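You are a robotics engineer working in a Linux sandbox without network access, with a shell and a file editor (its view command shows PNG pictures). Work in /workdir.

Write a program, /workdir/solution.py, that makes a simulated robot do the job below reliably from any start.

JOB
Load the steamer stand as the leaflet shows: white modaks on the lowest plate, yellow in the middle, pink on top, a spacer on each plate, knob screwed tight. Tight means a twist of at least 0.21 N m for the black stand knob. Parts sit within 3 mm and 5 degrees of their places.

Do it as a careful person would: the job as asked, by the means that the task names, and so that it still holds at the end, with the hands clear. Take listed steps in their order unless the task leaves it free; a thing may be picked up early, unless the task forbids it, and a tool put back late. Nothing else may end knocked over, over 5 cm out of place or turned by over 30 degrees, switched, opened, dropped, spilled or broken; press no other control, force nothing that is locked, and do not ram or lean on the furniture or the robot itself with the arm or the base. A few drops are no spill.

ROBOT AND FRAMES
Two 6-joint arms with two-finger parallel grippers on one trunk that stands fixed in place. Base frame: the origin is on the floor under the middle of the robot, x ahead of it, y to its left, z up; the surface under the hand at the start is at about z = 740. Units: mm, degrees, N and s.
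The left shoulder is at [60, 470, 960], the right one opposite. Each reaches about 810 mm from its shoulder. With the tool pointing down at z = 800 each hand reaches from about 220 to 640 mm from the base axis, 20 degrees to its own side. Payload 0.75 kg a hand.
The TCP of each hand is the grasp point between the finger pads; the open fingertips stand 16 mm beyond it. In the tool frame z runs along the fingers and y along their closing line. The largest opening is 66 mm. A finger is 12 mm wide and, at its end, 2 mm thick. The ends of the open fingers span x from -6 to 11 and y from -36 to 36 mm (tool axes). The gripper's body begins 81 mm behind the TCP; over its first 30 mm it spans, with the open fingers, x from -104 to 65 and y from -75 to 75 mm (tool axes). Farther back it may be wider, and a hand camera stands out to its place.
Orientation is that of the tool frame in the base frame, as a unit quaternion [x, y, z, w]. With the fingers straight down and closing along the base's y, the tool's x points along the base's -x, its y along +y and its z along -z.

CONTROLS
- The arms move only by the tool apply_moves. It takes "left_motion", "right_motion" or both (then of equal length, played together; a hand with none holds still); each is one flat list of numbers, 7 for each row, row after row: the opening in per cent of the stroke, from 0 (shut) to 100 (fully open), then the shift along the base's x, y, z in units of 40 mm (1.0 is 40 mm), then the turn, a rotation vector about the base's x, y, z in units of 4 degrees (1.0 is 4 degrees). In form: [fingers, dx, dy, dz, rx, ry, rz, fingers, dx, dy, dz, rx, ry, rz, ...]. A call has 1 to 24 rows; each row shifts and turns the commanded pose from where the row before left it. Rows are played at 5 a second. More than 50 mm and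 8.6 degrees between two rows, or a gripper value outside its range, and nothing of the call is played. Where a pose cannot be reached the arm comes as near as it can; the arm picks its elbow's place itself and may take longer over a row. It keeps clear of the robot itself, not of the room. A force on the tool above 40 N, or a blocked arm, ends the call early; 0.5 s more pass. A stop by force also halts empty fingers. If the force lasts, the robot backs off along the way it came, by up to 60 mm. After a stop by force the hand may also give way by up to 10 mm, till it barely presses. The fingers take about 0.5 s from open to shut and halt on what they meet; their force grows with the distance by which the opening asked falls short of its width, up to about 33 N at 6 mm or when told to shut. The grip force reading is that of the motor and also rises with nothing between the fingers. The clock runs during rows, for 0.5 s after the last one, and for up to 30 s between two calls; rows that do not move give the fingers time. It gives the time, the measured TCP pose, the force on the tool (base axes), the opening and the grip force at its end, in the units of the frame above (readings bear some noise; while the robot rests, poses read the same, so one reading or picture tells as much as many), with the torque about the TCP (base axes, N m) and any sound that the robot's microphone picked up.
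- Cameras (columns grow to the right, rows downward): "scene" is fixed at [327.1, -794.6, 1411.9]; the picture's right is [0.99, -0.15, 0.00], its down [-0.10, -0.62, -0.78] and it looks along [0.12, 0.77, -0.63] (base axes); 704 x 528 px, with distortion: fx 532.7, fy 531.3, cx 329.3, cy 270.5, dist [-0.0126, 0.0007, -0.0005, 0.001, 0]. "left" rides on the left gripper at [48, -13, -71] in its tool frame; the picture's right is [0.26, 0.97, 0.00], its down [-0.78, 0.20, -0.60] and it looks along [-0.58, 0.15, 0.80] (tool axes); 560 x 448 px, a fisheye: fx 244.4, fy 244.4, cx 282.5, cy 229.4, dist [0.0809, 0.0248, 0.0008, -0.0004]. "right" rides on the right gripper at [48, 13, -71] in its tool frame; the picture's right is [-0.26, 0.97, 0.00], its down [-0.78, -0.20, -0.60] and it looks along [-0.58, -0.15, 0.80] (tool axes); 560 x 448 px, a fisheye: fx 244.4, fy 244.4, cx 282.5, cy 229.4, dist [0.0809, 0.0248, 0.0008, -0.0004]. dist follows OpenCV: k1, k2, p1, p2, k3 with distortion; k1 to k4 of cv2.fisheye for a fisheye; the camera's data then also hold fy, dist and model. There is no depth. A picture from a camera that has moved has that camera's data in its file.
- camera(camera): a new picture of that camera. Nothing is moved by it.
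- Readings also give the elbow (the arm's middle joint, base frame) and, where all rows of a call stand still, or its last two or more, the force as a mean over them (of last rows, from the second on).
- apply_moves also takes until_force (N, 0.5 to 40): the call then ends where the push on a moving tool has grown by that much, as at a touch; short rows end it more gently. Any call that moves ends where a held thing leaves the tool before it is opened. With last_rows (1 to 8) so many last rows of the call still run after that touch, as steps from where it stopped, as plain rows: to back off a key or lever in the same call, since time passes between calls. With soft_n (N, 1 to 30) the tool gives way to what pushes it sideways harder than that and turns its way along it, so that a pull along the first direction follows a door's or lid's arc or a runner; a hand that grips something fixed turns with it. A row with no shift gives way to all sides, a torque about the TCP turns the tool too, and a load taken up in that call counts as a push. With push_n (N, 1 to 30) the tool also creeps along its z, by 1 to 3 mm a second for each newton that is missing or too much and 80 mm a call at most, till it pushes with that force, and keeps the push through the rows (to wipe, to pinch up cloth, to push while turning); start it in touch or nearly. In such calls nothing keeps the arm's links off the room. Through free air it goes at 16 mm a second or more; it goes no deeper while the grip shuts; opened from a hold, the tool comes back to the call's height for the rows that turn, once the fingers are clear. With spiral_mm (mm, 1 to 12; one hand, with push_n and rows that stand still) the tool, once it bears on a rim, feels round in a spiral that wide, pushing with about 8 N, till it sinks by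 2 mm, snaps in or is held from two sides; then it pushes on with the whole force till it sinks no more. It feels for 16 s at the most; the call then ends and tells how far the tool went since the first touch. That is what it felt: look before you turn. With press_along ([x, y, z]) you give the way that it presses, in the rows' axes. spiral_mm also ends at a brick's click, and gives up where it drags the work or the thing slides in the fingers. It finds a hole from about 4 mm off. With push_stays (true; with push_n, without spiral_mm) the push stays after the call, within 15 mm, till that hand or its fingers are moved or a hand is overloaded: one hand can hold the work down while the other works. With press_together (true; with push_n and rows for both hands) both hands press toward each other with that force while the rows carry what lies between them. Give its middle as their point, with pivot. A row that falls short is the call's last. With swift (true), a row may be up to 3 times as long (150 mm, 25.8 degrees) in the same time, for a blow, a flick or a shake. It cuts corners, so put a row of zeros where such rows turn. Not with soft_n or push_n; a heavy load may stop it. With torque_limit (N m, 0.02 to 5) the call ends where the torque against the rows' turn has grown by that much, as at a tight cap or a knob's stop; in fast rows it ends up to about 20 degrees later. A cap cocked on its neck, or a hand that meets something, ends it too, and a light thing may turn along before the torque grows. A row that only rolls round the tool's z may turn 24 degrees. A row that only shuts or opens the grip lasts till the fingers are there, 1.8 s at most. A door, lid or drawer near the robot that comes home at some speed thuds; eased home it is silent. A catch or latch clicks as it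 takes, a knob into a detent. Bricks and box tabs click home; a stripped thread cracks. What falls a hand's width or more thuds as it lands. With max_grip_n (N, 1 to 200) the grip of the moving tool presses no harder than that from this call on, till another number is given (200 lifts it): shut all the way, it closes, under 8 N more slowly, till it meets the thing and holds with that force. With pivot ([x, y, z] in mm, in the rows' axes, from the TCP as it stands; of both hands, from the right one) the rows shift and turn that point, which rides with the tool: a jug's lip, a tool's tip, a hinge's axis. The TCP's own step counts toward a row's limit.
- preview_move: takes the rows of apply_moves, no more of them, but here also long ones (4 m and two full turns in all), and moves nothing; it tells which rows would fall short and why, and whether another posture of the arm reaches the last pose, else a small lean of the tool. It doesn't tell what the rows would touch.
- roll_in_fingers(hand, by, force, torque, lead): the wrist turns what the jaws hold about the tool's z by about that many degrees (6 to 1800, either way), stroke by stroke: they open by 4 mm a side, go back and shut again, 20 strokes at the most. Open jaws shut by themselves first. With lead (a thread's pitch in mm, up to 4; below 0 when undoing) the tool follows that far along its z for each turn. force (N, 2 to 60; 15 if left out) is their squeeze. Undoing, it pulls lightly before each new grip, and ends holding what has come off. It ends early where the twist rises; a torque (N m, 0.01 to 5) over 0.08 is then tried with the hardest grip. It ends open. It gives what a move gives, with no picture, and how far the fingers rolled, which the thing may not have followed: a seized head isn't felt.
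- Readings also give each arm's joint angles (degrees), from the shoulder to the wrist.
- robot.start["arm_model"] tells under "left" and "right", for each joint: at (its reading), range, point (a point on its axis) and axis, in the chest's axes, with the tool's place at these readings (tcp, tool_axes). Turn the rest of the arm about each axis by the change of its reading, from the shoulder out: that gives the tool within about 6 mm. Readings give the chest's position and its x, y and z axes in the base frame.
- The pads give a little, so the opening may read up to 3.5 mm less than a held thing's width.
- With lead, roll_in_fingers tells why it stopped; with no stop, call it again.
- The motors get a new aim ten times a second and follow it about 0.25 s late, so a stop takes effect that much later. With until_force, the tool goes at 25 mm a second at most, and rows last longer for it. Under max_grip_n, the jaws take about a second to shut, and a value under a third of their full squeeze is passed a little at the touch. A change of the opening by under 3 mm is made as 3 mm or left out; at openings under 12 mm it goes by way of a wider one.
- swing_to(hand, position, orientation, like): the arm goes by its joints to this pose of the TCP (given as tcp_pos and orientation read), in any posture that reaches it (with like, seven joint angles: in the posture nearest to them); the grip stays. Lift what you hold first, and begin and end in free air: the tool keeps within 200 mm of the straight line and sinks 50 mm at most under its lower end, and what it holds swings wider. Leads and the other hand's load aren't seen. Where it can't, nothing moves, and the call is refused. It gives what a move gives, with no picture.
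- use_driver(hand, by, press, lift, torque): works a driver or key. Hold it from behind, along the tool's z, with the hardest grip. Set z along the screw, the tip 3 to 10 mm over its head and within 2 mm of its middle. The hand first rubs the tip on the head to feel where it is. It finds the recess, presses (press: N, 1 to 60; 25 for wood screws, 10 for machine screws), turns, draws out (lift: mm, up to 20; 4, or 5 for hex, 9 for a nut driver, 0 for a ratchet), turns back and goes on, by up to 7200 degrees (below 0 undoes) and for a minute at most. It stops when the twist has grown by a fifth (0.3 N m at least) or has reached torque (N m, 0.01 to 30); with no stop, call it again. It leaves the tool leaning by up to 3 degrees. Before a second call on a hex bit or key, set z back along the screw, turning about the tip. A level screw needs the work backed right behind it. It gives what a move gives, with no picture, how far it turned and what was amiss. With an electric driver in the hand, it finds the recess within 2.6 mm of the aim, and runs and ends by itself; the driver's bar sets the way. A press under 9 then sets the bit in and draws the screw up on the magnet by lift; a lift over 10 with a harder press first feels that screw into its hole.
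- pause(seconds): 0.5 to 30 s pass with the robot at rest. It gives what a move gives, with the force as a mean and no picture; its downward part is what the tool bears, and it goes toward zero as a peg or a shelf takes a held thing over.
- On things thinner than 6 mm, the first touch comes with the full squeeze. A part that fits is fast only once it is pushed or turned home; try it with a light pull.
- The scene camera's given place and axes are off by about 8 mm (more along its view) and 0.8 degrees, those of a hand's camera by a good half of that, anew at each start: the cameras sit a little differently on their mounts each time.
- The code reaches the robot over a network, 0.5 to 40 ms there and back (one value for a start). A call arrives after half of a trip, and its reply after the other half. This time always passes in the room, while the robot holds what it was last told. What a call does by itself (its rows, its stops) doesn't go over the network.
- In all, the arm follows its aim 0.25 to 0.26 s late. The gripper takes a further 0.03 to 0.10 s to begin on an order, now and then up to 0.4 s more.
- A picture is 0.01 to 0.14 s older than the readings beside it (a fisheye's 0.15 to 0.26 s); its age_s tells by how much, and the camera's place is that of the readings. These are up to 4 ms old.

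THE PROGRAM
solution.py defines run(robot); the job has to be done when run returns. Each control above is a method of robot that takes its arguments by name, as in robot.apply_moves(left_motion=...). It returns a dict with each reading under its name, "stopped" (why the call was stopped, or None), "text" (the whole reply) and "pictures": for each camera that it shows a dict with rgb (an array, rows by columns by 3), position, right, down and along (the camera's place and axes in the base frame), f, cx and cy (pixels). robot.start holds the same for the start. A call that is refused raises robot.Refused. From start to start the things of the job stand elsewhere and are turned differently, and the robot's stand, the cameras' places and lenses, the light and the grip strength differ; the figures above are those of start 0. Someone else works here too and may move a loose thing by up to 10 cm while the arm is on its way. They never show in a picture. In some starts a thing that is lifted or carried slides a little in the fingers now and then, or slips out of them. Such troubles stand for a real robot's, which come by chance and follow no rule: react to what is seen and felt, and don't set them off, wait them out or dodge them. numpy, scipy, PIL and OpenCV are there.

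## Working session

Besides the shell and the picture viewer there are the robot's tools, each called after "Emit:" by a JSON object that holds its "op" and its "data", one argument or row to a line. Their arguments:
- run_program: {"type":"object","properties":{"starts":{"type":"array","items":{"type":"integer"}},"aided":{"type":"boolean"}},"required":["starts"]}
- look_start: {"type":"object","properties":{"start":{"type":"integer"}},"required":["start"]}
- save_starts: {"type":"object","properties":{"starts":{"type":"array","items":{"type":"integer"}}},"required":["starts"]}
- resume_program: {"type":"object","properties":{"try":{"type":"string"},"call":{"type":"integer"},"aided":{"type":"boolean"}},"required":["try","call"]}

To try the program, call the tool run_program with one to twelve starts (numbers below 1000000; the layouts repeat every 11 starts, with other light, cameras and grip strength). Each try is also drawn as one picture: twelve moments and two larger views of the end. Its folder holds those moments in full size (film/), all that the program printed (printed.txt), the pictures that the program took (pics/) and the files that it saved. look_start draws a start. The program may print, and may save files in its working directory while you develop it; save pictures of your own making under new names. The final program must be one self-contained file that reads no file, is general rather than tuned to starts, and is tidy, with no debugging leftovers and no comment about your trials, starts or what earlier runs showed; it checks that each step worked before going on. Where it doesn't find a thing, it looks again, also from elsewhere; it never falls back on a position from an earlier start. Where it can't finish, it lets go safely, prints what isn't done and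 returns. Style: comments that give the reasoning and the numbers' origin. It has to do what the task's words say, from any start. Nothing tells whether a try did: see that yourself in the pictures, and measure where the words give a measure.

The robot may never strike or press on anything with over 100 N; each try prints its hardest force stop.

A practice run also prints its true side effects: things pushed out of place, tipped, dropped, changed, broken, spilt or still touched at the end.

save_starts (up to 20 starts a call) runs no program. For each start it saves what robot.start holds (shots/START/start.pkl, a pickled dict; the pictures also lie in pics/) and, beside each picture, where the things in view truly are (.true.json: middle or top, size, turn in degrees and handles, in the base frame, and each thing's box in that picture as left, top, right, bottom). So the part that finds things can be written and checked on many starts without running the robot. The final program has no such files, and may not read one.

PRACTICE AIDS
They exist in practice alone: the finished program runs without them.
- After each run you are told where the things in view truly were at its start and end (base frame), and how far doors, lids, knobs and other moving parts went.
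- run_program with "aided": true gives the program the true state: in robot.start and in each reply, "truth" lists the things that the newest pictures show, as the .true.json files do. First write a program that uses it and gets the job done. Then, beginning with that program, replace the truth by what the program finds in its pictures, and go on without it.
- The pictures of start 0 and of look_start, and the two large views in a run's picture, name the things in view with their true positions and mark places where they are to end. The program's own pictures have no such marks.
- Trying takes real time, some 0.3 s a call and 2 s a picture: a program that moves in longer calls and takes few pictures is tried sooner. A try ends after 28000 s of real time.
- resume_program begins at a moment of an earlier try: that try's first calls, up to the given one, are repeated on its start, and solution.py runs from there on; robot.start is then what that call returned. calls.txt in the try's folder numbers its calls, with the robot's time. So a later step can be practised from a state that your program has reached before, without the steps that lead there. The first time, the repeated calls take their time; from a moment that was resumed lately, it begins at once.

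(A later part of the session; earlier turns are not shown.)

```bash
cd /workdir; cat src/c_view.py
```

```text
# ------------------------------------------------------------------ pictures

def blur(image, sigma):
    return cv2.GaussianBlur(image, (0, 0), sigma)


def ramp(x, nought, one):
    return np.clip((x - nought) / (one - nought), 0, 1)


def sample(image, uv):
    return map_coordinates(image, [uv[..., 1], uv[..., 0]], order=1, mode='nearest')


def peak_offset(before, peak, after):
    """Where between three samples the parabola through them has its top."""
    return np.clip(.5 * (before - after) / np.minimum(before - 2 * peak + after, -1e-9), -.5, .5)


class View:
    """A fisheye picture of a hand camera, with the joint readings at which it was taken."""

    def __init__(self, picture, build, q, opening):
        self.build, self.q, self.opening = build, q, opening
        self.rgb = picture['rgb'].astype(np.float32)
        self.gray = self.rgb.mean(2)
        self.focal = np.array([picture['f'], picture['fy']])
        self.centre = np.array([picture['cx'], picture['cy']])
        self.dist = np.array(picture['dist'])
        self.place()

    def place(self):
        self.p, self.R = self.build.camera(self.q)[:2]

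    def colours(self):
        """For each colour a map from 0 to 1. They go by log(R/G) and log(B/G), which light and
        shade leave alone: table -.2 and .1, leaf -.4 and -1, white and steel .05 and -.15,
        yellow .25 and -1.4, pink .65 and .2, brass .15 and -.8; a colour cast adds about .1."""
        rgb = blur(self.rgb, .7)
        red, blue = (np.log((rgb[..., k] + 4) / (rgb[..., 1] + 4)) for k in (0, 2))
        table = ramp(blue - red, 0, .2) * ramp(rgb[..., 2], 30, 50)
        light = rgb.max(2) / np.median(np.r_[rgb[..., 2][table > .9], np.full(3000, 140)])
        brass = ramp(red, -.2, .03) * ramp(blue, -.2, -.55)
        return {'table': table,
                'leaf': ramp(red, -.1, -.3) * ramp(blue, -.25, -.7),
                'white': (ramp(red, -.3, -.06) * ramp(red, .45, .2) * ramp(red - blue, -.15, .08)
                          * ramp(blue, -.85, -.5) * ramp(light, .4, .6)),
                'yellow': ramp(red, -.25, .15) * ramp(blue, -.4, -1),
                'pink': ramp(red, .1, .5) * ramp(blue, -.7, -.3),
                'brass': brass,
                'black': ramp(light, .85, .5) * ramp(blue, -.55, -.25) * (1 - table * ramp(light, .3, .55))}

    def ground(self, kind):
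        """What a loose part stands on: the table, or for a modak the tray's leaf as well."""
        return self.colours['table'] + (kind in MODAKS) * self.colours['leaf']

    def project(self, X):
        X = (X - self.p) @ self.R
        r = np.hypot(X[..., 0], X[..., 1]) + 1e-9
        angle = np.arctan2(r, X[..., 2])
        radius = angle * np.polyval([*self.dist[::-1], 1], np.minimum(angle, 1.6) ** 2)
        return X[..., :2] * (radius / r)[..., None] * self.focal + self.centre

    def edge(self, points, along, out):
        """Pixels of points on an edge, and the edge's normals in the picture on the side of out."""
        uv = self.project(points)
        normal = unit((self.project(points + .1 * along) - uv)[:, ::-1] * [1, -1])
        return uv, normal * np.sign(((self.project(points + .1 * out) - uv) * normal).sum(1))[:, None]

    def shows(self, points):
        """Whether points lie in the lens's circle and are not behind a finger."""
        uv, (p, R), eye = self.project(points), self.build.tool(self.q), self.build.lens()[0]
        rays = (points - p) @ R - eye
        steps = np.minimum(np.arange(16, 125, 2.), norm(rays)[..., None] - 2)
        x, y, z = np.moveaxis(eye + unit(rays)[..., None, :] * steps[..., None], -1, 0)
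        y, back = np.abs(y) - self.opening / 2, 16 - z
        wedge = (back > -1) & (y < 4 + .42 * back) & (x > -3.5 - .35 * back) & (x < 10 + .22 * back)
        knuckle = (y < 31) & (np.hypot(x - 15, back - 66) < 19)
        hidden = ((wedge | knuckle) & (y > .1 * back - .7) | (back > 95) & (x < 22)).any(-1)
        return (~hidden & np.all((uv > 4) & (uv < np.array(self.gray.shape[::-1]) - 5), -1)
                & (norm((uv - self.centre) / self.focal) < 1.12))

    def warp(self, image, points):
        return cv2.remap(image, self.project(points).astype(np.float32), None, cv2.INTER_LINEAR)

    def plan(self, image, xs, ys, z):
        """The image as seen from straight above, if all in it lay at height z."""
        return self.warp(image, np.stack([*np.meshgrid(xs, ys), np.full((len(ys), len(xs)), z)], -1))


def find_edges(cue, uv, outward, reach):
    """Looks along each normal for the steepest fall of the cue, or in a colour picture for the
    steepest change; gives the places and the falls."""
    s = np.arange(-reach - 1.5, reach + 1.6, .5)
    profile = cv2.remap(cue, (uv[:, None] + outward[:, None] * s[:, None]).astype(np.float32), None,
                        cv2.INTER_LINEAR, borderMode=cv2.BORDER_REPLICATE)
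    fall = profile[:, :-4] - profile[:, 4:]
    fall = norm(fall) if fall.ndim == 3 else fall
    i, k = np.arange(len(uv)), 1 + (fall[:, 1:-1] * (1 - .3 * (s[3:-3] / reach) ** 2)).argmax(1)
    offset = s[k + 2] + .5 * peak_offset(fall[i, k - 1], fall[i, k], fall[i, k + 1])
    is_peak = (fall[i, k] >= fall[i, k - 1]) & (fall[i, k] >= fall[i, k + 1])
    return uv + outward * offset[:, None], fall[i, k] * is_peak


def peaks(score, least, width):
    """Row and column of each local top of a map, the highest first."""
    found = np.argwhere((score > least) & (score == cv2.dilate(score, np.ones((width, width)))))
    return found[np.argsort(-score[tuple(found.T)])]


class Fit:
    """A thing's pose as one view shows it, kept in the camera's frame. good tells which of the
    matches agree with it."""

    def __init__(self, view, p, R, covariance, good):
        self.view, self.good, self.doubt = view, good, 1.
        self.local_p, self.local_R = (p - view.p) @ view.R, view.R.T @ R
        axes = np.kron(np.eye(2), view.R)
        self.covariance = axes.T @ covariance @ axes

    def pose(self):
        self.view.place()
        return self.view.p + self.view.R @ self.local_p, self.view.R @ self.local_R

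    def in_tool(self):
        lens_p, lens_R = self.view.build.lens()
        return lens_p + lens_R @ self.local_p, lens_R @ self.local_R

    def scatter(self):
        """The pose's covariance in the room's axes."""
        axes = np.kron(np.eye(2), self.view.R)
        return axes @ self.covariance @ axes.T


def spread(*deviations, axes=np.eye(3)):
    """The covariance of a pose: mm along and degrees about the given axes."""
    axes = np.kron(np.eye(2), axes)
    return axes @ np.diag(np.square(deviations, dtype=float)) @ axes.T


def align(view, p, R, prior, match, reaches, swell=1e-3):
    """Shifts and turns a model till it lies on the picture.

    match(p, R, reach) gives model points, for each a direction in the picture, the pixel where
    it was found and that pixel's uncertainty. prior is the covariance of the given pose. Blur
    may swell or shrink a whole outline by about swell pixels; that is fitted too, lest it pass
    for a change of distance.
    """
    p0, R0, prior, grown = p, R, np.linalg.inv(block_diag(prior, swell ** 2)), 0.
    for reach in reaches:
        points, direction, found, sigma = match(p, R, reach)
        if len(points) < 8:
            return None
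        for _ in range(3):
            arms = points @ R.T
            uv = view.project(p + arms)
            slope = np.column_stack([((view.project(p + arms + .01 * e) - uv) * direction).sum(1) / .01
                                     for e in np.eye(3)])
            J = np.column_stack([slope, np.cross(arms, slope) * DEG, np.ones(len(uv))]) / sigma[:, None]
            gap = ((found - uv) * direction).sum(1) - grown
            weight = 1 / (1 + (gap / np.maximum(1.5 * sigma, reach / 3)) ** 2)
            information = J.T @ (J * weight[:, None]) + prior
            step = np.linalg.solve(information, J.T @ (weight * gap / sigma)
                                   + prior @ np.r_[p0 - p, rotvec(R0 @ R.T), -grown])
            p, R, grown = p + step[:3], turn(step[3:6]) @ R, grown + step[6]
    return Fit(view, p, R, np.linalg.inv(information)[:6, :6], np.abs(gap) < 2 * sigma)


# ------------------------------------------------------------------- fingers
# Three edges of the finger on the +y side, with the jaws shut, as triangulated from pictures at
# several openings: first point, last point and a direction that leads into the finger.

FINGER_EDGES = np.array([[[8.6, 3.9, 13], [13.5, 13.6, -10], [-1, 0, 0]],
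                         [[-2.9, .7, 13], [-11, 3, -10], [.3, 1, 0]],
                         [[0, .45, 16], [6, .45, 16], [0, 1, -.5]]])


def fit_fingers(views):
    """The tool's pose in its own camera. In the mean of several pictures the dark fingers stand
    out against a room that averages to grey."""
    view, gray = views[-1], blur(np.mean([view.gray for view in views], 0), .5)
    share = np.linspace(0, 1, 14)[:, None, None]
    first, last, inward = FINGER_EDGES.transpose(1, 0, 2)
    points, along, inward = (np.vstack([part, part * [1, -1, 1]]) for part in (
        (first + share * (last - first) + [0, view.opening / 2, 0]).reshape(-1, 3),
        np.tile(unit(last - first), (len(share), 1)), np.tile(inward, (len(share), 1))))

    def match(p, R, reach):
        uv, outward = view.edge(points @ R.T + p, along @ R.T, -inward @ R.T)
        found, fall = find_edges(-gray, uv, outward, reach)
        ok = fall > 12
        return points[ok], outward[ok], found[ok], np.full(ok.sum(), .4)

    view.place()
    p, R = view.build.tool(view.q)
    outward = view.edge(points @ R.T + p, along @ R.T, -inward @ R.T)[1]
    shifts = np.array(list(itertools.product(np.arange(-14, 14.1, 1.75), repeat=3)))
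    uv = view.project(points @ R.T + p + shifts[:, None])
    contrast = np.minimum(sample(gray, uv + 3 * outward) - sample(gray, uv - 3 * outward), 50).mean(1)
    fit = align(view, p + shifts[contrast.argmax()], R, spread(8, 8, 8, .5, .5, .5), match, (5, 3, 2, 1.5))
    return fit if fit and fit.good.sum() > .6 * len(points) else None


# --------------------------------------------------------------------- parts
# Every part is round about its own z, with its origin in the middle of its underside. Outlines
# are (radius, height) pairs, measured in close pictures; steps are the columns that cover it.

class Kind:
    def __init__(self, name, colour, outline, steps, floor=TABLE):
        self.name, self.colour, self.steps, self.floor = name, colour, steps, floor
        self.radius, self.height = np.max(outline, 0)
        self.middle = UP * self.height / 2
        self.cloud = np.vstack([ring(r, z, 48) for r, z in outline])
        self.underside = np.vstack([ring(r, 0, int(r / 2) + 1) for r in np.arange(self.radius, 0, -12)])


ROD_RADIUS, ROD_TOP, BOSS_TOP, TRAY_FLOOR = 4., TABLE + 200, TABLE + 30, TABLE + 4
MODAK_OUTLINE = [(12.5, 0), (15, 2), (17, 5), (18.4, 9), (18.8, 14), (18.2, 19), (16.5, 23.5), (1.2, 40)]
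MODAKS = [Kind(colour + ' modak', colour, MODAK_OUTLINE, [(19, 23), (13, 32), (6, 40)], TRAY_FLOOR)
          for colour in ('white', 'yellow', 'pink')]
PLATE = Kind('plate', 'leaf', [(81, 0), (81, 7), (10.5, 20)], [(81, 8), (11, 20)])
SPACER = Kind('spacer', 'brass', [(11, 0), (11, 31.3), (10.3, 32)], [(11, 32)])
KNOB = Kind('knob', 'black', [(15.5, 0), (16.2, 1), (16.2, 21), (13.5, 24.5)], [(17, 25)])
STAND = Kind('stand', 'white', [(69.5, 7.5)], [(70, 15), (18, 30), (ROD_RADIUS, 200)])
KINDS = [PLATE, STAND, SPACER, KNOB, *MODAKS]

# A plate's x runs through one of its four leaf-lined cups; between them lie rows of steam holes.
PLATE_FACE, CUP_RADIUS, CUP_RIM = 4., 21.9, 3.2
CUPS = ring(50., PLATE_FACE, 4)
HOLES = np.array([r * toward(45 + 90 * k + side) + PLATE_FACE * UP for k in range(4)
                  for r, side in ((28, 0), (40, 0), (52, 0), (72, 0), (64, 6.875), (64, -6.875))])


def silhouette(view, kind, p, R, n=64):
    """Points round a part's outline (its own frame), their pixels and outward normals."""
    rays = kind.cloud - (view.p - p) @ R
    ahead = unit(rays.mean(0))
    flat = rays @ np.linalg.svd(ahead[None])[2][1:].T / (rays @ ahead)[:, None]
    loop = cv2.convexHull(flat.astype(np.float32), returnPoints=False)[:, 0]
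    loop = np.r_[loop, loop[0]]
    length = np.r_[0, np.cumsum(norm(np.diff(flat[loop], axis=0)))]
    points, onward = (np.column_stack([np.interp((np.arange(n) + shift) / n * length[-1], length, c)
                                       for c in kind.cloud[loop].T]) for shift in (.5, .7))
    return points, *view.edge(points @ R.T + p, (onward - points) @ R.T, (points - kind.middle) @ R.T)


def fit_solid(view, kind, p, R, prior, reach=5.):
    """Fits a part's outline, which may be reach mm off: first to its colour, then to the plain
    edges. seen is the part of the outline that is in view, share how much of that fits, free how
    much of it has bare ground outside, and fill how much inside has the right colour."""
    cue, scale = view.colours[kind.colour], view.focal[0] / norm(p + R @ kind.middle - view.p)

    def match(p, R, reach):
        points, uv, outward = silhouette(view, kind, p, R)
        coarse = reach > 2.5
        found, fall = find_edges(cue if coarse else view.rgb, uv, outward, reach)
        ok = (view.shows(points @ R.T + p) & (fall > (.15 if coarse else 12))
              & (sample(cue, found - 2.5 * outward) > .4))
        return points[ok], outward[ok], found[ok], np.full(ok.sum(), .45 + .15 * scale)

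    first = max(reach * scale, 3)
    fit = align(view, p, R, prior, match, (first, first, max(first / 2, 3), 3, 2.5, 2), .5)
    if fit:
        p, R = fit.pose()
        points, uv, outward = silhouette(view, kind, p, R)
        inner = np.vstack([kind.middle + (points - kind.middle) * k for k in (.4, .8)]) @ R.T + p
        shown = view.shows(points @ R.T + p) + 1e-6
        fit.seen, fit.share = shown.mean(), fit.good.sum() / max(shown.sum(), 1)
        fit.fill = np.average(sample(cue, view.project(inner)), weights=view.shows(inner) + 1e-6)
        fit.free = np.average(sample(view.ground(kind), uv + outward * (2.5 + 2 * scale)), weights=shown)
    return fit


def spots(view, kind, around, radius, pitch=2.5):
    """Places where a patch of the part's colour and size stands free."""
    size, z = kind.radius + kind.height / 5, kind.floor + kind.height / 2
    t = np.arange(-int(size / pitch) - 5, int(size / pitch) + 6) * pitch
    r = np.hypot(t, t[:, None])
    disc, rim = r < .9 * kind.radius, (r > size + 2) & (r < size + 12)
    xs, ys = (np.arange(c - radius - t[-1], c + radius + t[-1], pitch) for c in around[:2])
    score = cv2.filter2D(view.plan(view.colours[kind.colour], xs, ys, z), -1,
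                         (disc / disc.sum() - rim / rim.sum()).astype(np.float32))
    places = [np.array([xs[i], ys[j], kind.floor]) for j, i in peaks(score, .4, len(t) // 2)]
    return [p for p in places if norm(p[:2] - around[:2]) < radius and view.shows(p + kind.middle)]


def plate_candidates(view, around, radius, heights, pitch=4.):
    """Places where four green spots stand round a bare middle: the fourth harmonic of the green
    on a ring finds them at any turn, and its phase is that turn."""
    X, Y = np.meshgrid(*[np.arange(-92, 93, pitch)] * 2)
    r, a = np.hypot(X, Y), np.arctan2(Y, X)
    cups = norm(np.stack([X, Y], -1)[:, :, None] - CUPS[:, :2]).min(-1) < CUP_RADIUS
    band, bare = (r > 30) & (r < 70), (r < 24) | (r > 78) & (r < 92)
    wave = band * np.exp(4j * a) / np.sum(cups * band * np.cos(4 * a))
    xs, ys = (np.arange(c - radius - 92, c + radius + 93, pitch) for c in around[:2])
    found, best = [], []
    for z in heights:
        plan = view.plan(view.colours['leaf'], xs, ys, z + PLATE_FACE + CUP_RIM)
        real, imaginary, stray = (cv2.filter2D(plan, -1, kernel.astype(np.float32))
                                  for kernel in (wave.real, wave.imag, bare / bare.sum()))
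        score = np.hypot(real, imaginary) - 2 * stray
        found += [(score[j, i], np.array([xs[i], ys[j], z]), rz(bearing([real[j, i], imaginary[j, i]]) / 4))
                  for j, i in peaks(score, .4, 21)]
    for _, p, R in sorted(found, key=lambda item: -item[0]):
        if norm(p[:2] - around[:2]) < radius and all(
                norm(unit(p - view.p) - unit(other - view.p)) * norm(p - view.p) > 40 for other, _ in best):
            best.append((p, R))
    return best


def find_holes(view, p, R, reach):
    """Each hole is sought in a patch of the plate's own plane, where it is a dark 3 mm spot from
    any side, up to reach pixels or half as many mm off. Gives the holes found, their pixels and
    the uncertainty of these."""
    t = np.arange(-7, 7.1, .5)
    patch = np.stack([*np.meshgrid(t, t), np.zeros((len(t), len(t)))], -1)
    holes = HOLES[view.shows(HOLES @ R.T + p)]
    if not len(holes):
        return []
    uv = view.project((holes[:, None, None] + patch) @ R.T + p)
    gray = cv2.remap(view.gray, uv.reshape(-1, len(t), 2).astype(np.float32), None,
                     cv2.INTER_CUBIC).reshape(uv.shape[:3])
    fine, wide = (np.exp(-.5 * ((t[:, None] - t) / sigma) ** 2) for sigma in (1., 2.2))
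    fine, wide = (G @ gray @ G.T / np.outer(G.sum(1), G.sum(1)) for G in (fine, wide))
    darks, mid, found = (wide - fine) / (wide + 10), len(t) // 2, []
    for hole, dark, shade, pixels in zip(holes, darks, gray, uv):
        near = (norm(pixels - pixels[mid, mid]) < reach + .5) & (norm(patch) < 4) | (norm(patch) < reach / 2)
        j, i = np.unravel_index(np.where(near, dark, -1).argmax(), dark.shape)
        around = shade[np.abs(norm(patch - patch[j, i]) - 3.2) < .3]
        if dark[j, i] >= max(.012, dark[j - 1:j + 2, i - 1:i + 2].max()) and around.min() > .6 * around.max() > 20:
            shift = .5 * np.array([peak_offset(*dark[j, i - 1:i + 2]), peak_offset(*dark[j - 1:j + 2, i]), 0])
            size = norm(pixels[mid, mid + 1] - pixels[mid, mid]) + norm(pixels[mid + 1, mid] - pixels[mid, mid])
            found.append((hole, view.project(R @ (hole + patch[j, i] + shift) + p),
                          np.hypot(.12 + .004 / dark[j, i], .06 * size)))
    return found


def fit_plate(view, p, R, prior, reach=10., by_cups=True):
    """The cups' outlines, which may be reach pixels off, bring the model close; the holes, found
    to 0.2 px, make it exact. holes counts those that fit. In a flat view the steel rings mirror
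    the leaves and mislead; from a good guess the holes alone then do better."""
    green, radial = view.colours['leaf'], np.tile(ring(1, 0, 36), (4, 1))
    rims, holes = np.repeat(CUPS, 36, 0) + CUP_RIM * UP + CUP_RADIUS * radial, []

    def match(p, R, reach):
        uv, outward = view.edge(rims @ R.T + p, np.cross(UP, radial) @ R.T, radial @ R.T)
        found, fall = find_edges(green, uv, outward, reach)
        ok = (view.shows(rims @ R.T + p) & (fall > .15) & (sample(green, found - 2 * outward) > .5)
              & (sample(view.gray, found + 2.5 * outward) > 40) & (by_cups or reach < 4))
        holes[:] = find_holes(view, p, R, reach) if reach < 4 or not by_cups else []
        blurred = .4 + .4 * view.focal[0] / norm(rims[ok] @ R.T + p - view.p)
        points = [rims[ok]] + [[hole, hole] for hole, _, _ in holes]
        direction = [outward[ok]] + [np.eye(2)] * len(holes)
        found = [found[ok]] + [[spot, spot] for _, spot, _ in holes]
        sigma = [blurred * (1 if len(holes) < 5 else 5)] + [[s, s] for _, _, s in holes]
        return np.vstack(points), np.vstack(direction), np.vstack(found), np.concatenate(sigma)

    fit = align(view, p, R, prior, match, (reach, max(reach * .6, 4), max(reach * .3, 4), 3.5, 2.5, 2, 1.5))
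    if fit:
        fit.holes = fit.good[len(fit.good) - 2 * len(holes):].reshape(-1, 2).all(1).sum()
    return fit


def detect(view, kind, radius=400.):
    """Fits of all parts of a kind that stand free within radius of the place under the camera."""
    if kind is PLATE:
        fits = [fit_plate(view, p, R, spread(20, 20, 2, 1, 1, 10))
                for p, R in plate_candidates(view, view.p, radius, [TABLE])]
        return [fit for fit in fits if fit and fit.holes >= 8]
    fits = [fit_solid(view, kind, p, np.eye(3), spread(8, 8, 1, .1, .1, .1), 8)
            for p in spots(view, kind, view.p, radius)]
    return [fit for fit in fits if fit and fit.seen > .6 and fit.share > .4 and fit.free > .7
            and fit.fill > (.9 if kind is STAND else .65)]


def sight_rod(view, p, low, reach=10., pitch=.2):
    """The upright plane through the camera in which the rod stands, as (normal, offset), or None.
    The chrome takes any colour, so it is told by two long edges its width apart."""
    view.place()
    across = np.cross(UP, unit(at_height(p - view.p, 0)))
    s, width = np.arange(-reach - 6, reach + 6, pitch), int(2 * ROD_RADIUS / pitch)
    axis = at_height(p, 0) + np.arange(low, ROD_TOP - 1.5, .7)[:, None] * UP
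    rows = axis[view.shows(axis + 6 * across) & view.shows(axis - 6 * across)]
    if len(rows) < 10:
        return None
    strip = cv2.GaussianBlur(view.warp(view.rgb, rows[:, None] + s[:, None] * across), (0, 0), 1.2, sigmaY=3)
    edges = np.sqrt(norm(np.gradient(strip, axis=1))).mean(0) ** 2
    score = np.sqrt(edges[:-width] * edges[width:])
    k = 1 + score[1:-1].argmax()
    if score[k] < 1.3 * score[np.abs(np.arange(len(score)) - k) > 1.5 / pitch].max():
        return None
    centre = p + across * (s[k] + ROD_RADIUS + pitch * peak_offset(*score[k - 1:k + 2]))
    normal = np.cross(UP, unit(at_height(centre - view.p, 0)))[:2]
    return normal, normal @ centre[:2]
```

```bash
cd /workdir; cat src/d_survey.py src/e_plan.py src/f_room.py
```

```text
# --------------------------------------------------------------- calibration

class Mark:
    """A plate at rest on the table: x, y, z and its turn about the vertical."""

    def __init__(self, fit):
        p, R = fit.pose()
        self.x = np.array([p[0], p[1], TABLE, bearing(R[:, 0])])
        self.guess = self.x.copy()


class Survey:
    """Finds both arms' errors and the places of the plates together, by least squares over all
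    sightings so far: a plate at rest has to come out at one place from every view."""

    VIEW_SCATTER = np.diag([.3, .3, .3, .08, .08, .08]) ** 2   # play that no reading shows

    def __init__(self, builds):
        self.builds, self.views, self.marks = builds, {}, []
        self.fingers = {}

    def add(self, fit, within=80.):
        p = fit.pose()[0]
        mark = min(self.marks, key=lambda mark: norm(mark.x[:2] - p[:2]), default=None)
        if mark is None or norm(mark.x[:2] - p[:2]) >= within:
            mark = Mark(fit)
            self.marks.append(mark)
        self.views.setdefault(fit.view, []).append((mark, fit))

    def split_moved(self, view):
        """A plate that does not fit its mark at all has been moved, and gets a new one."""
        for mark, fit in [sighting for sighting in self.views[view] if sighting[1].chi > 40]:
            self.views[view].remove((mark, fit))
            fit.doubt = 1.
            self.add(fit, 0)
            self.solve(3)

    def equations(self, view, sightings, slot, size):
        """The gaps between sightings and marks, their slopes and covariance, for one view."""
        eye, axes, slope = view.build.camera(view.q)
        both, gaps, J, G, blocks = np.kron(np.eye(2), axes), [], [], [], []
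        for mark, fit in sightings:
            arm, seen_R = axes @ fit.local_p, axes @ fit.local_R
            yaw = mark.x[3] + 90 * np.round((bearing(seen_R[:, 0]) - mark.x[3]) / 90)
            carry = np.block([[np.eye(3), -skew(arm) * DEG], [np.zeros((3, 3)), np.eye(3)]])
            row = np.zeros((6, size))
            row[:, slot[view.build]] = carry @ slope
            row[:, slot[mark]] = -np.eye(6)[:, [0, 1, 2, 5]]
            gaps.append(np.r_[eye + arm - mark.x[:3], rotvec(seen_R @ rz(-yaw))])
            blocks.append(both @ fit.covariance @ both.T)
            J.append(row)
            G.append(carry)
        return gaps, J, G, blocks

    def solve(self, rounds=2):
        owners, slot, size = self.builds + self.marks, {}, 0
        for owner in owners:
            slot[owner] = slice(size, size + len(owner.x))
            size += len(owner.x)
        mean, weight = np.zeros(size), np.zeros(size)
        for build in self.builds:
            weight[slot[build]] = build.SPREAD ** -2.
        for mark in self.marks:
            mean[slot[mark]], weight[slot[mark]] = mark.guess, np.array([1e3, 1e3, .3, 1e3]) ** -2
        for _ in range(rounds):
            x = np.concatenate([owner.x for owner in owners])
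            H, g = np.diag(weight), weight * (mean - x)
            for build, fit in self.fingers.items():
                p, R = fit.in_tool()
                J = np.zeros((6, size))
                J[:, slot[build]][:, 11:17] = np.block([[np.eye(3), -skew(p - build.lens()[0]) * DEG],
                                                        [np.zeros((3, 3)), np.eye(3)]])
                WJ = J / np.array([[.3], [.3], [.4], [.5], [.5], [.25]]) ** 2
                H += J.T @ WJ
                g -= WJ.T @ np.r_[p, rotvec(R)]
            for view, sightings in self.views.items():
                gaps, J, G, blocks = self.equations(view, sightings, slot, size)
                C = block_diag(*[block * fit.doubt for block, (_, fit) in zip(blocks, sightings)])
                C += np.vstack(G) @ self.VIEW_SCATTER @ np.vstack(G).T
                WJ = np.linalg.solve(C, np.vstack(J))
                H += np.vstack(J).T @ WJ
                g -= WJ.T @ np.concatenate(gaps)
                view.equations = gaps, J, G, blocks
            step = np.linalg.solve(H, g)
            for owner in owners:
                owner.x += step[slot[owner]]
            # A sighting that stays far off its mark counts for less in the next round.
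            for view, sightings in self.views.items():
                for (_, fit), gap, row, carry, block in zip(sightings, *view.equations):
                    left = gap + row @ step
                    fit.chi = left @ np.linalg.solve(block + carry @ self.VIEW_SCATTER @ carry.T, left) / len(left)
                    fit.doubt = max(1., fit.chi / 3) ** 2


# ------------------------------------------------------------------ planning
# Obstacles are upright columns (x, y, radius, top); the hand is a cloud of points.

def box_points(x, y, z, pitch=12.):
    """Points on the faces of a box, given by its three spans."""
    axes = [np.linspace(low, high, int(np.ceil((high - low) / pitch)) + 1) for low, high in (x, y, z)]
    grid = np.stack(np.meshgrid(*axes), -1).reshape(-1, 3)
    return grid[np.any((grid == grid.min(0)) | (grid == grid.max(0)), 1)]


def finger_points():
    """The finger on the +y side with the jaws shut: a wedge that widens and thickens from its tip."""
    points = []
    for back in (0, 5, 10, 16, 23, 31, 40, 50, 60, 70, 82, 94):
        across = np.linspace(max(-2.5 - .35 * back, -30), 9 + .22 * back, 2 + back // 14)
        points += [(x, y, 16 - back) for x in across
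                   for y in np.linspace(.1 * back, min(2.5 + .42 * back, 27), 2 + back // 40)]
    return np.array(points)


def hand_points(side):
    """Rail, motor, wrist, the housing on the -x side and the fisheye on its stalk (tool frame)."""
    y = -13 if side == 'left' else 13
    return np.vstack([box_points((-21, 21), (-76, 76), (-105, -80)),
                      box_points((-32, 24), (-21, 21), (-146, -105), 15),
                      box_points((-33, 33), (-33, 33), (-230, -146), 22),
                      box_points((-106, -32), (-22, 22), (-146, -101), 15),
                      box_points((43, 66), (y - 13, y + 13), (-100, -77)),
                      box_points((20, 40), (y - 6, y + 6), (-106, -88))])


FINGER, HANDS = finger_points(), {side: hand_points(side) for side in SHOULDER}
TRUNK_FRONT, TRUNK_TOP = 215., 855.   # the robot's own base beside the table, with 15 mm to spare


def hand_shape(side, opening, carried=()):
    finger = FINGER + [0, opening / 2, 0]
    return np.vstack([HANDS[side], finger, finger * [1, -1, 1], np.reshape(carried, (-1, 3))])


def gap(points, columns):
    """The least distance from the points to the columns and the robot's base, up to 40 mm."""
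    least = np.maximum(points[:, 0] - TRUNK_FRONT, points[:, 2] - TRUNK_TOP).min()
    columns = np.reshape(columns, (-1, 4))
    low, high, reach = points.min(0), points.max(0), columns[:, 2:3] + 40
    near = columns[np.all((columns[:, :2] + reach > low[:2]) & (columns[:, :2] - reach < high[:2]), 1)
                   & (columns[:, 3] + 40 > low[2])]
    if len(near):
        x, y, z = points[points[:, 2] < near[:, 3].max() + 40].T[:, :, None]
        out, over = np.hypot(x - near[:, 0], y - near[:, 1]) - near[:, 2], z - near[:, 3]
        least = np.where((out > 0) & (over > 0), np.hypot(out, over), np.maximum(out, over)).min(initial=least)
    return min(least, 40.)


def strain(q):
    """How bad a posture is: nought for an easy one, one at the edge of what works. Near full
    stretch friction reads as a large force, a straight wrist cannot be steered, and folded up
    the arm meets its own base."""
    if q is None:
        return np.inf
    excess = [(60 - q[2]) / 24, (q[2] - 130) / 18, (q[1] - 60) / 9.5, (28 - q[4]) / 19, (q[4] - 108) / 14,
              (abs(q[3]) - 145) / 23, (abs(q[5]) - 145) / 23]
    return max(0, *excess) ** 2


def hardship(arm, p, R, rise, shape, columns):
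    """How bad it is to come straight down by rise to a pose: one is the edge of what works, be
    it by strain or by coming within 4 mm of something."""
    cost = max(strain(arm.build.joints(p + z * UP, R)) for z in np.linspace(0, rise, 2 + int(rise / 70)))
    return cost if cost > 1 else cost + (max(0, 16 - gap(shape @ R.T + p, columns)) / 12) ** 2


def route(arm, goal, columns, shape, margin=22.):
    """Joint waypoints to the goal that keep hand and forearm clear: the shortest way through
    places above the start and the goal and through postures with the arm drawn in."""
    def room(q):
        p, R, points, axes = arm.build.chain(q)
        forearm = np.linspace(points[2], points[3], 12)[:, None] + np.outer([-30, 0, 30], axes[1]) - 40 * UP
        cloud = np.vstack([shape @ R.T + p, *forearm])
        return min(gap(cloud, columns), cloud[:, 2].min() - TABLE)

    def lifted(q):
        """Postures above q, drawn in toward the shoulder where the arm is too short."""
        p, R = arm.build.tool(q)
        inward = unit(at_height(SHOULDER[arm.side] - p, 0))
        for z in (830, 900, 985, 1030):
            for back in (0, 25, 50, 90) if z > p[2] + 20 else ():
                above = arm.build.joints(at_height(p, z) + back * inward, R)
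                if strain(above) < 1.5 and np.abs(above - q).max() < 150:
                    yield above
                    break

    def clear(a, b):
        # Close to its ends the way may be as tight as they are.
        for q in np.linspace(a, b, int(np.abs((b - a) / [1, 1, 1.5, 4, 3, 5]).max()) + 2)[1:]:
            p = arm.build.tool(q)[0]
            if room(q) < min(margin, *(least - 2 + norm(p - end) / 6 for end, least in ends)):
                return False
        return True

    ends = [(arm.build.tool(q)[0], room(q)) for q in (arm.q, goal)]
    drawn_in = [np.r_[swing, bend, q[3:]] for q in (arm.q, goal) for bend in ((0, 90), (-25, 105))
                for swing in (arm.q[0], goal[0], 0)]
    nodes = [goal, arm.q, *lifted(arm.q), *lifted(goal), *drawn_in]
    length = norm((np.array(nodes)[:, None] - nodes) * [8, 8, 6, 2, 3, 1]) + 10
    queue, reached = [(0., 0., [1, 1])], set()
    while queue:
        _, so_far, way = heapq.heappop(queue)
        if way[-1] in reached or not clear(nodes[way[-2]], nodes[way[-1]]):
            continue
        if way[-1] == 0:
            return [nodes[k] for k in way[1:]]
        reached.add(way[-1])
        for k, more in enumerate(length[way[-1]]):
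            heapq.heappush(queue, (so_far + more + length[k, 0], so_far + more, way + [k]))
    raise Trouble(f'the {arm.side} arm finds no free way')


# ------------------------------------------------------- what stands where

class Thing:
    def __init__(self, kind, p, R=np.eye(3)):
        self.kind, self.p, self.R = kind, p, R

    def columns(self):
        return [[*self.p[:2], radius, self.p[2] + top] for radius, top in self.kind.steps]


def refit(view, kind, p, R, prior, reach):
    """A part's pose from a close view, given one that may be reach mm off; or None."""
    if kind is PLATE:
        pixels = np.clip(reach * view.focal[0] / norm(p - view.p), 6, 16)
        fits = [fit_plate(view, p, R, prior, *way) for way in ((5, False), (min(pixels, 12), False), (pixels, True))]
        return max((fit for fit in fits if fit and fit.holes >= 5), key=lambda fit: fit.holes, default=None)
    fit = fit_solid(view, kind, p, R, prior, reach)
    return fit if fit and fit.seen > .25 and fit.share > .35 and fit.fill > .6 else None


class Room:
    """The two arms and what is known of the things around them."""

    # x, y, heading and tilt of the hand for views from above its half of the table; the first
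    # is also where it waits. The right arm's are the mirror image.
    OVERVIEW = [(320, 400, -15, 0), (520, 400, -8, 15), (510, 150, -35, 15), (340, 110, -52, 5)]
    OVERVIEW_HEIGHT = ROD_TOP + 65

    def __init__(self, robot):
        self.robot = robot
        self.left, self.right = self.arms = [Arm(robot, side) for side in SHOULDER]
        self.loose, self.loaded, self.overviews = [], [], []

    def all(self, kind):
        return [thing for thing in self.loose if thing.kind is kind]

    def columns(self, *without):
        """Till the stand is found, anything may be as high as its rod."""
        unknown = [] if self.all(STAND) else [[0, 0, 2000, ROD_TOP]]
        return unknown + [column for thing in self.loose + self.loaded if thing not in without
                          for column in thing.columns()]

    def shape(self, arm):
        carried = arm.held.kind.underside @ arm.hold[1].T + arm.hold[0] if arm.held else ()
        return hand_shape(arm.side, arm.opening, carried)

    def go(self, arm, p, R, margin=22.):
        arm.sweep(route(arm, arm.joints(p, R), self.columns(), self.shape(arm), margin))

    def go_over(self, arm, x, y, heading, tilt):
        mirror = 1 if arm is self.left else -1
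        self.go(arm, np.array([x, mirror * y, self.OVERVIEW_HEIGHT]), pointing(mirror * heading, tilt))

    def park(self, arm):
        self.go_over(arm, *self.OVERVIEW[0])

    def overview(self, arm, shift=(0, 0, 0, 0)):
        views = []
        for place in self.OVERVIEW:
            self.go_over(arm, *np.add(place, shift))
            views.append(arm.look())
        return views

    def note(self, view):
        """Brings the map up to date: drops what the view shows to be gone, adds what it shows."""
        view.place()
        self.overviews.append(view)
        for thing in list(self.loose):
            inside = thing.p + thing.kind.middle + ring(.6 * thing.kind.radius, 0, 12)
            inside = inside[view.shows(inside)]
            if (len(inside) > 5 and norm((thing.p - view.p)[:2]) < 400
                    and sample(view.ground(thing.kind), view.project(inside)).mean() > .4):
                self.loose.remove(thing)
        stack = [column for thing in self.loaded for column in thing.columns()]
        for kind in KINDS:
            for fit in detect(view, kind):
                p, R = fit.pose()
                clash = [thing for thing in self.loose
                         if norm((thing.p - p)[:2]) < .8 * (thing.kind.radius + kind.radius)]
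                if (gap(np.linspace(view.p, p + kind.middle, 40), stack) < 0
                        or any(KINDS.index(thing.kind) < min(KINDS.index(kind), 2) for thing in clash)):
                    continue
                thing = next((thing for thing in clash if thing.kind is kind), Thing(kind, p))
                thing.p, thing.R = at_height(p, kind.floor), rz(bearing(R[:, 0]))
                self.loose = [other for other in self.loose if other not in clash] + [thing]

    def search(self, arm, shift=(0, 0, 0, 0)):
        for view in self.overview(arm, shift):
            self.note(view)

    def find(self, arm, kind):
        """The loose parts of a kind; if none is known, it is looked for from two sets of places."""
        for shift in (0, 0, 0, 0), (-25, 50, 30, 0):
            if not self.all(kind):
                self.search(arm, shift)
        if not self.all(kind):
            raise Trouble(f'no {kind.name} is in sight')
        return self.all(kind)

    # The readings put a hand centimetres off its true place, so both arms are first calibrated
    # on the plates, whose holes give a full pose in every view.

    def calibrate(self, survey, view):
        view.place()
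        known = sum(other.build is view.build for other in survey.views) > 2
        for p, R in plate_candidates(view, view.p, 520, TABLE + np.array([0] if known else [-30, 0, 30])):
            fit = fit_plate(view, p, R, spread(30, 30, 30, 6, 6, 10))
            if fit and fit.holes >= 16:
                survey.add(fit)
        if view in survey.views:
            survey.solve(3)
            survey.split_moved(view)

    def plate_view(self, arm, plate, distance, heading, tilt, roll):
        """A hand pose that has the plate in view above the fingers, leaning further if need be."""
        lens_p, lens_R = arm.build.lens()
        for more in range(0, 45, 5):
            R = pointing(bearing(plate - SHOULDER[arm.side]) + heading * (1 - more / 50), tilt + more, roll)
            p = plate - (distance + 2 * more) * unit(R @ lens_R @ [0, -.3, 1]) - R @ lens_p
            if strain(arm.build.joints(p, R)) < .8 and gap(self.shape(arm) @ R.T + p, self.columns()) > 35:
                return p, R
        return None

    def survey(self):
        survey, views = Survey([arm.build for arm in self.arms]), []
        for arm in self.arms:
            arm.anchor()
            self.park(arm)
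        for arm in self.arms:
            views += self.overview(arm)
            self.park(arm)
            fingers = fit_fingers(views[-4:])
            if fingers:
                survey.fingers[arm.build] = fingers
            for view in views[-4:]:
                self.calibrate(survey, view)
        for view in views:
            self.note(view)
        if not survey.marks:
            raise Trouble('no plate is in sight')
        for arm in self.arms:
            wanted = [(0, 230, 0, 10, 0), (0, 220, 35, 35, 0), (0, 220, -35, 35, 0),
                      (0, 240, 0, 15, 90), (0, 240, 0, 15, -90), (0, 240, 0, 20, 150)]
            for rank, *wish in wanted + [(1, 200, 0, 30, 0), (2, 200, 0, 30, 0)] * (arm is self.left):
                plates = sorted((plate.p for plate in self.all(PLATE)), key=lambda p: norm(p - SHOULDER[arm.side]))
                pose = rank < len(plates) and self.plate_view(arm, plates[rank], *wish)
                if pose:
                    self.go(arm, *pose, 35)
                    views.append(arm.look())
                    self.calibrate(survey, views[-1])
                    self.note(views[-1])
            self.park(arm)
        self.loose, self.overviews = [], []
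        for view in views:
            self.note(view)
        return survey
```

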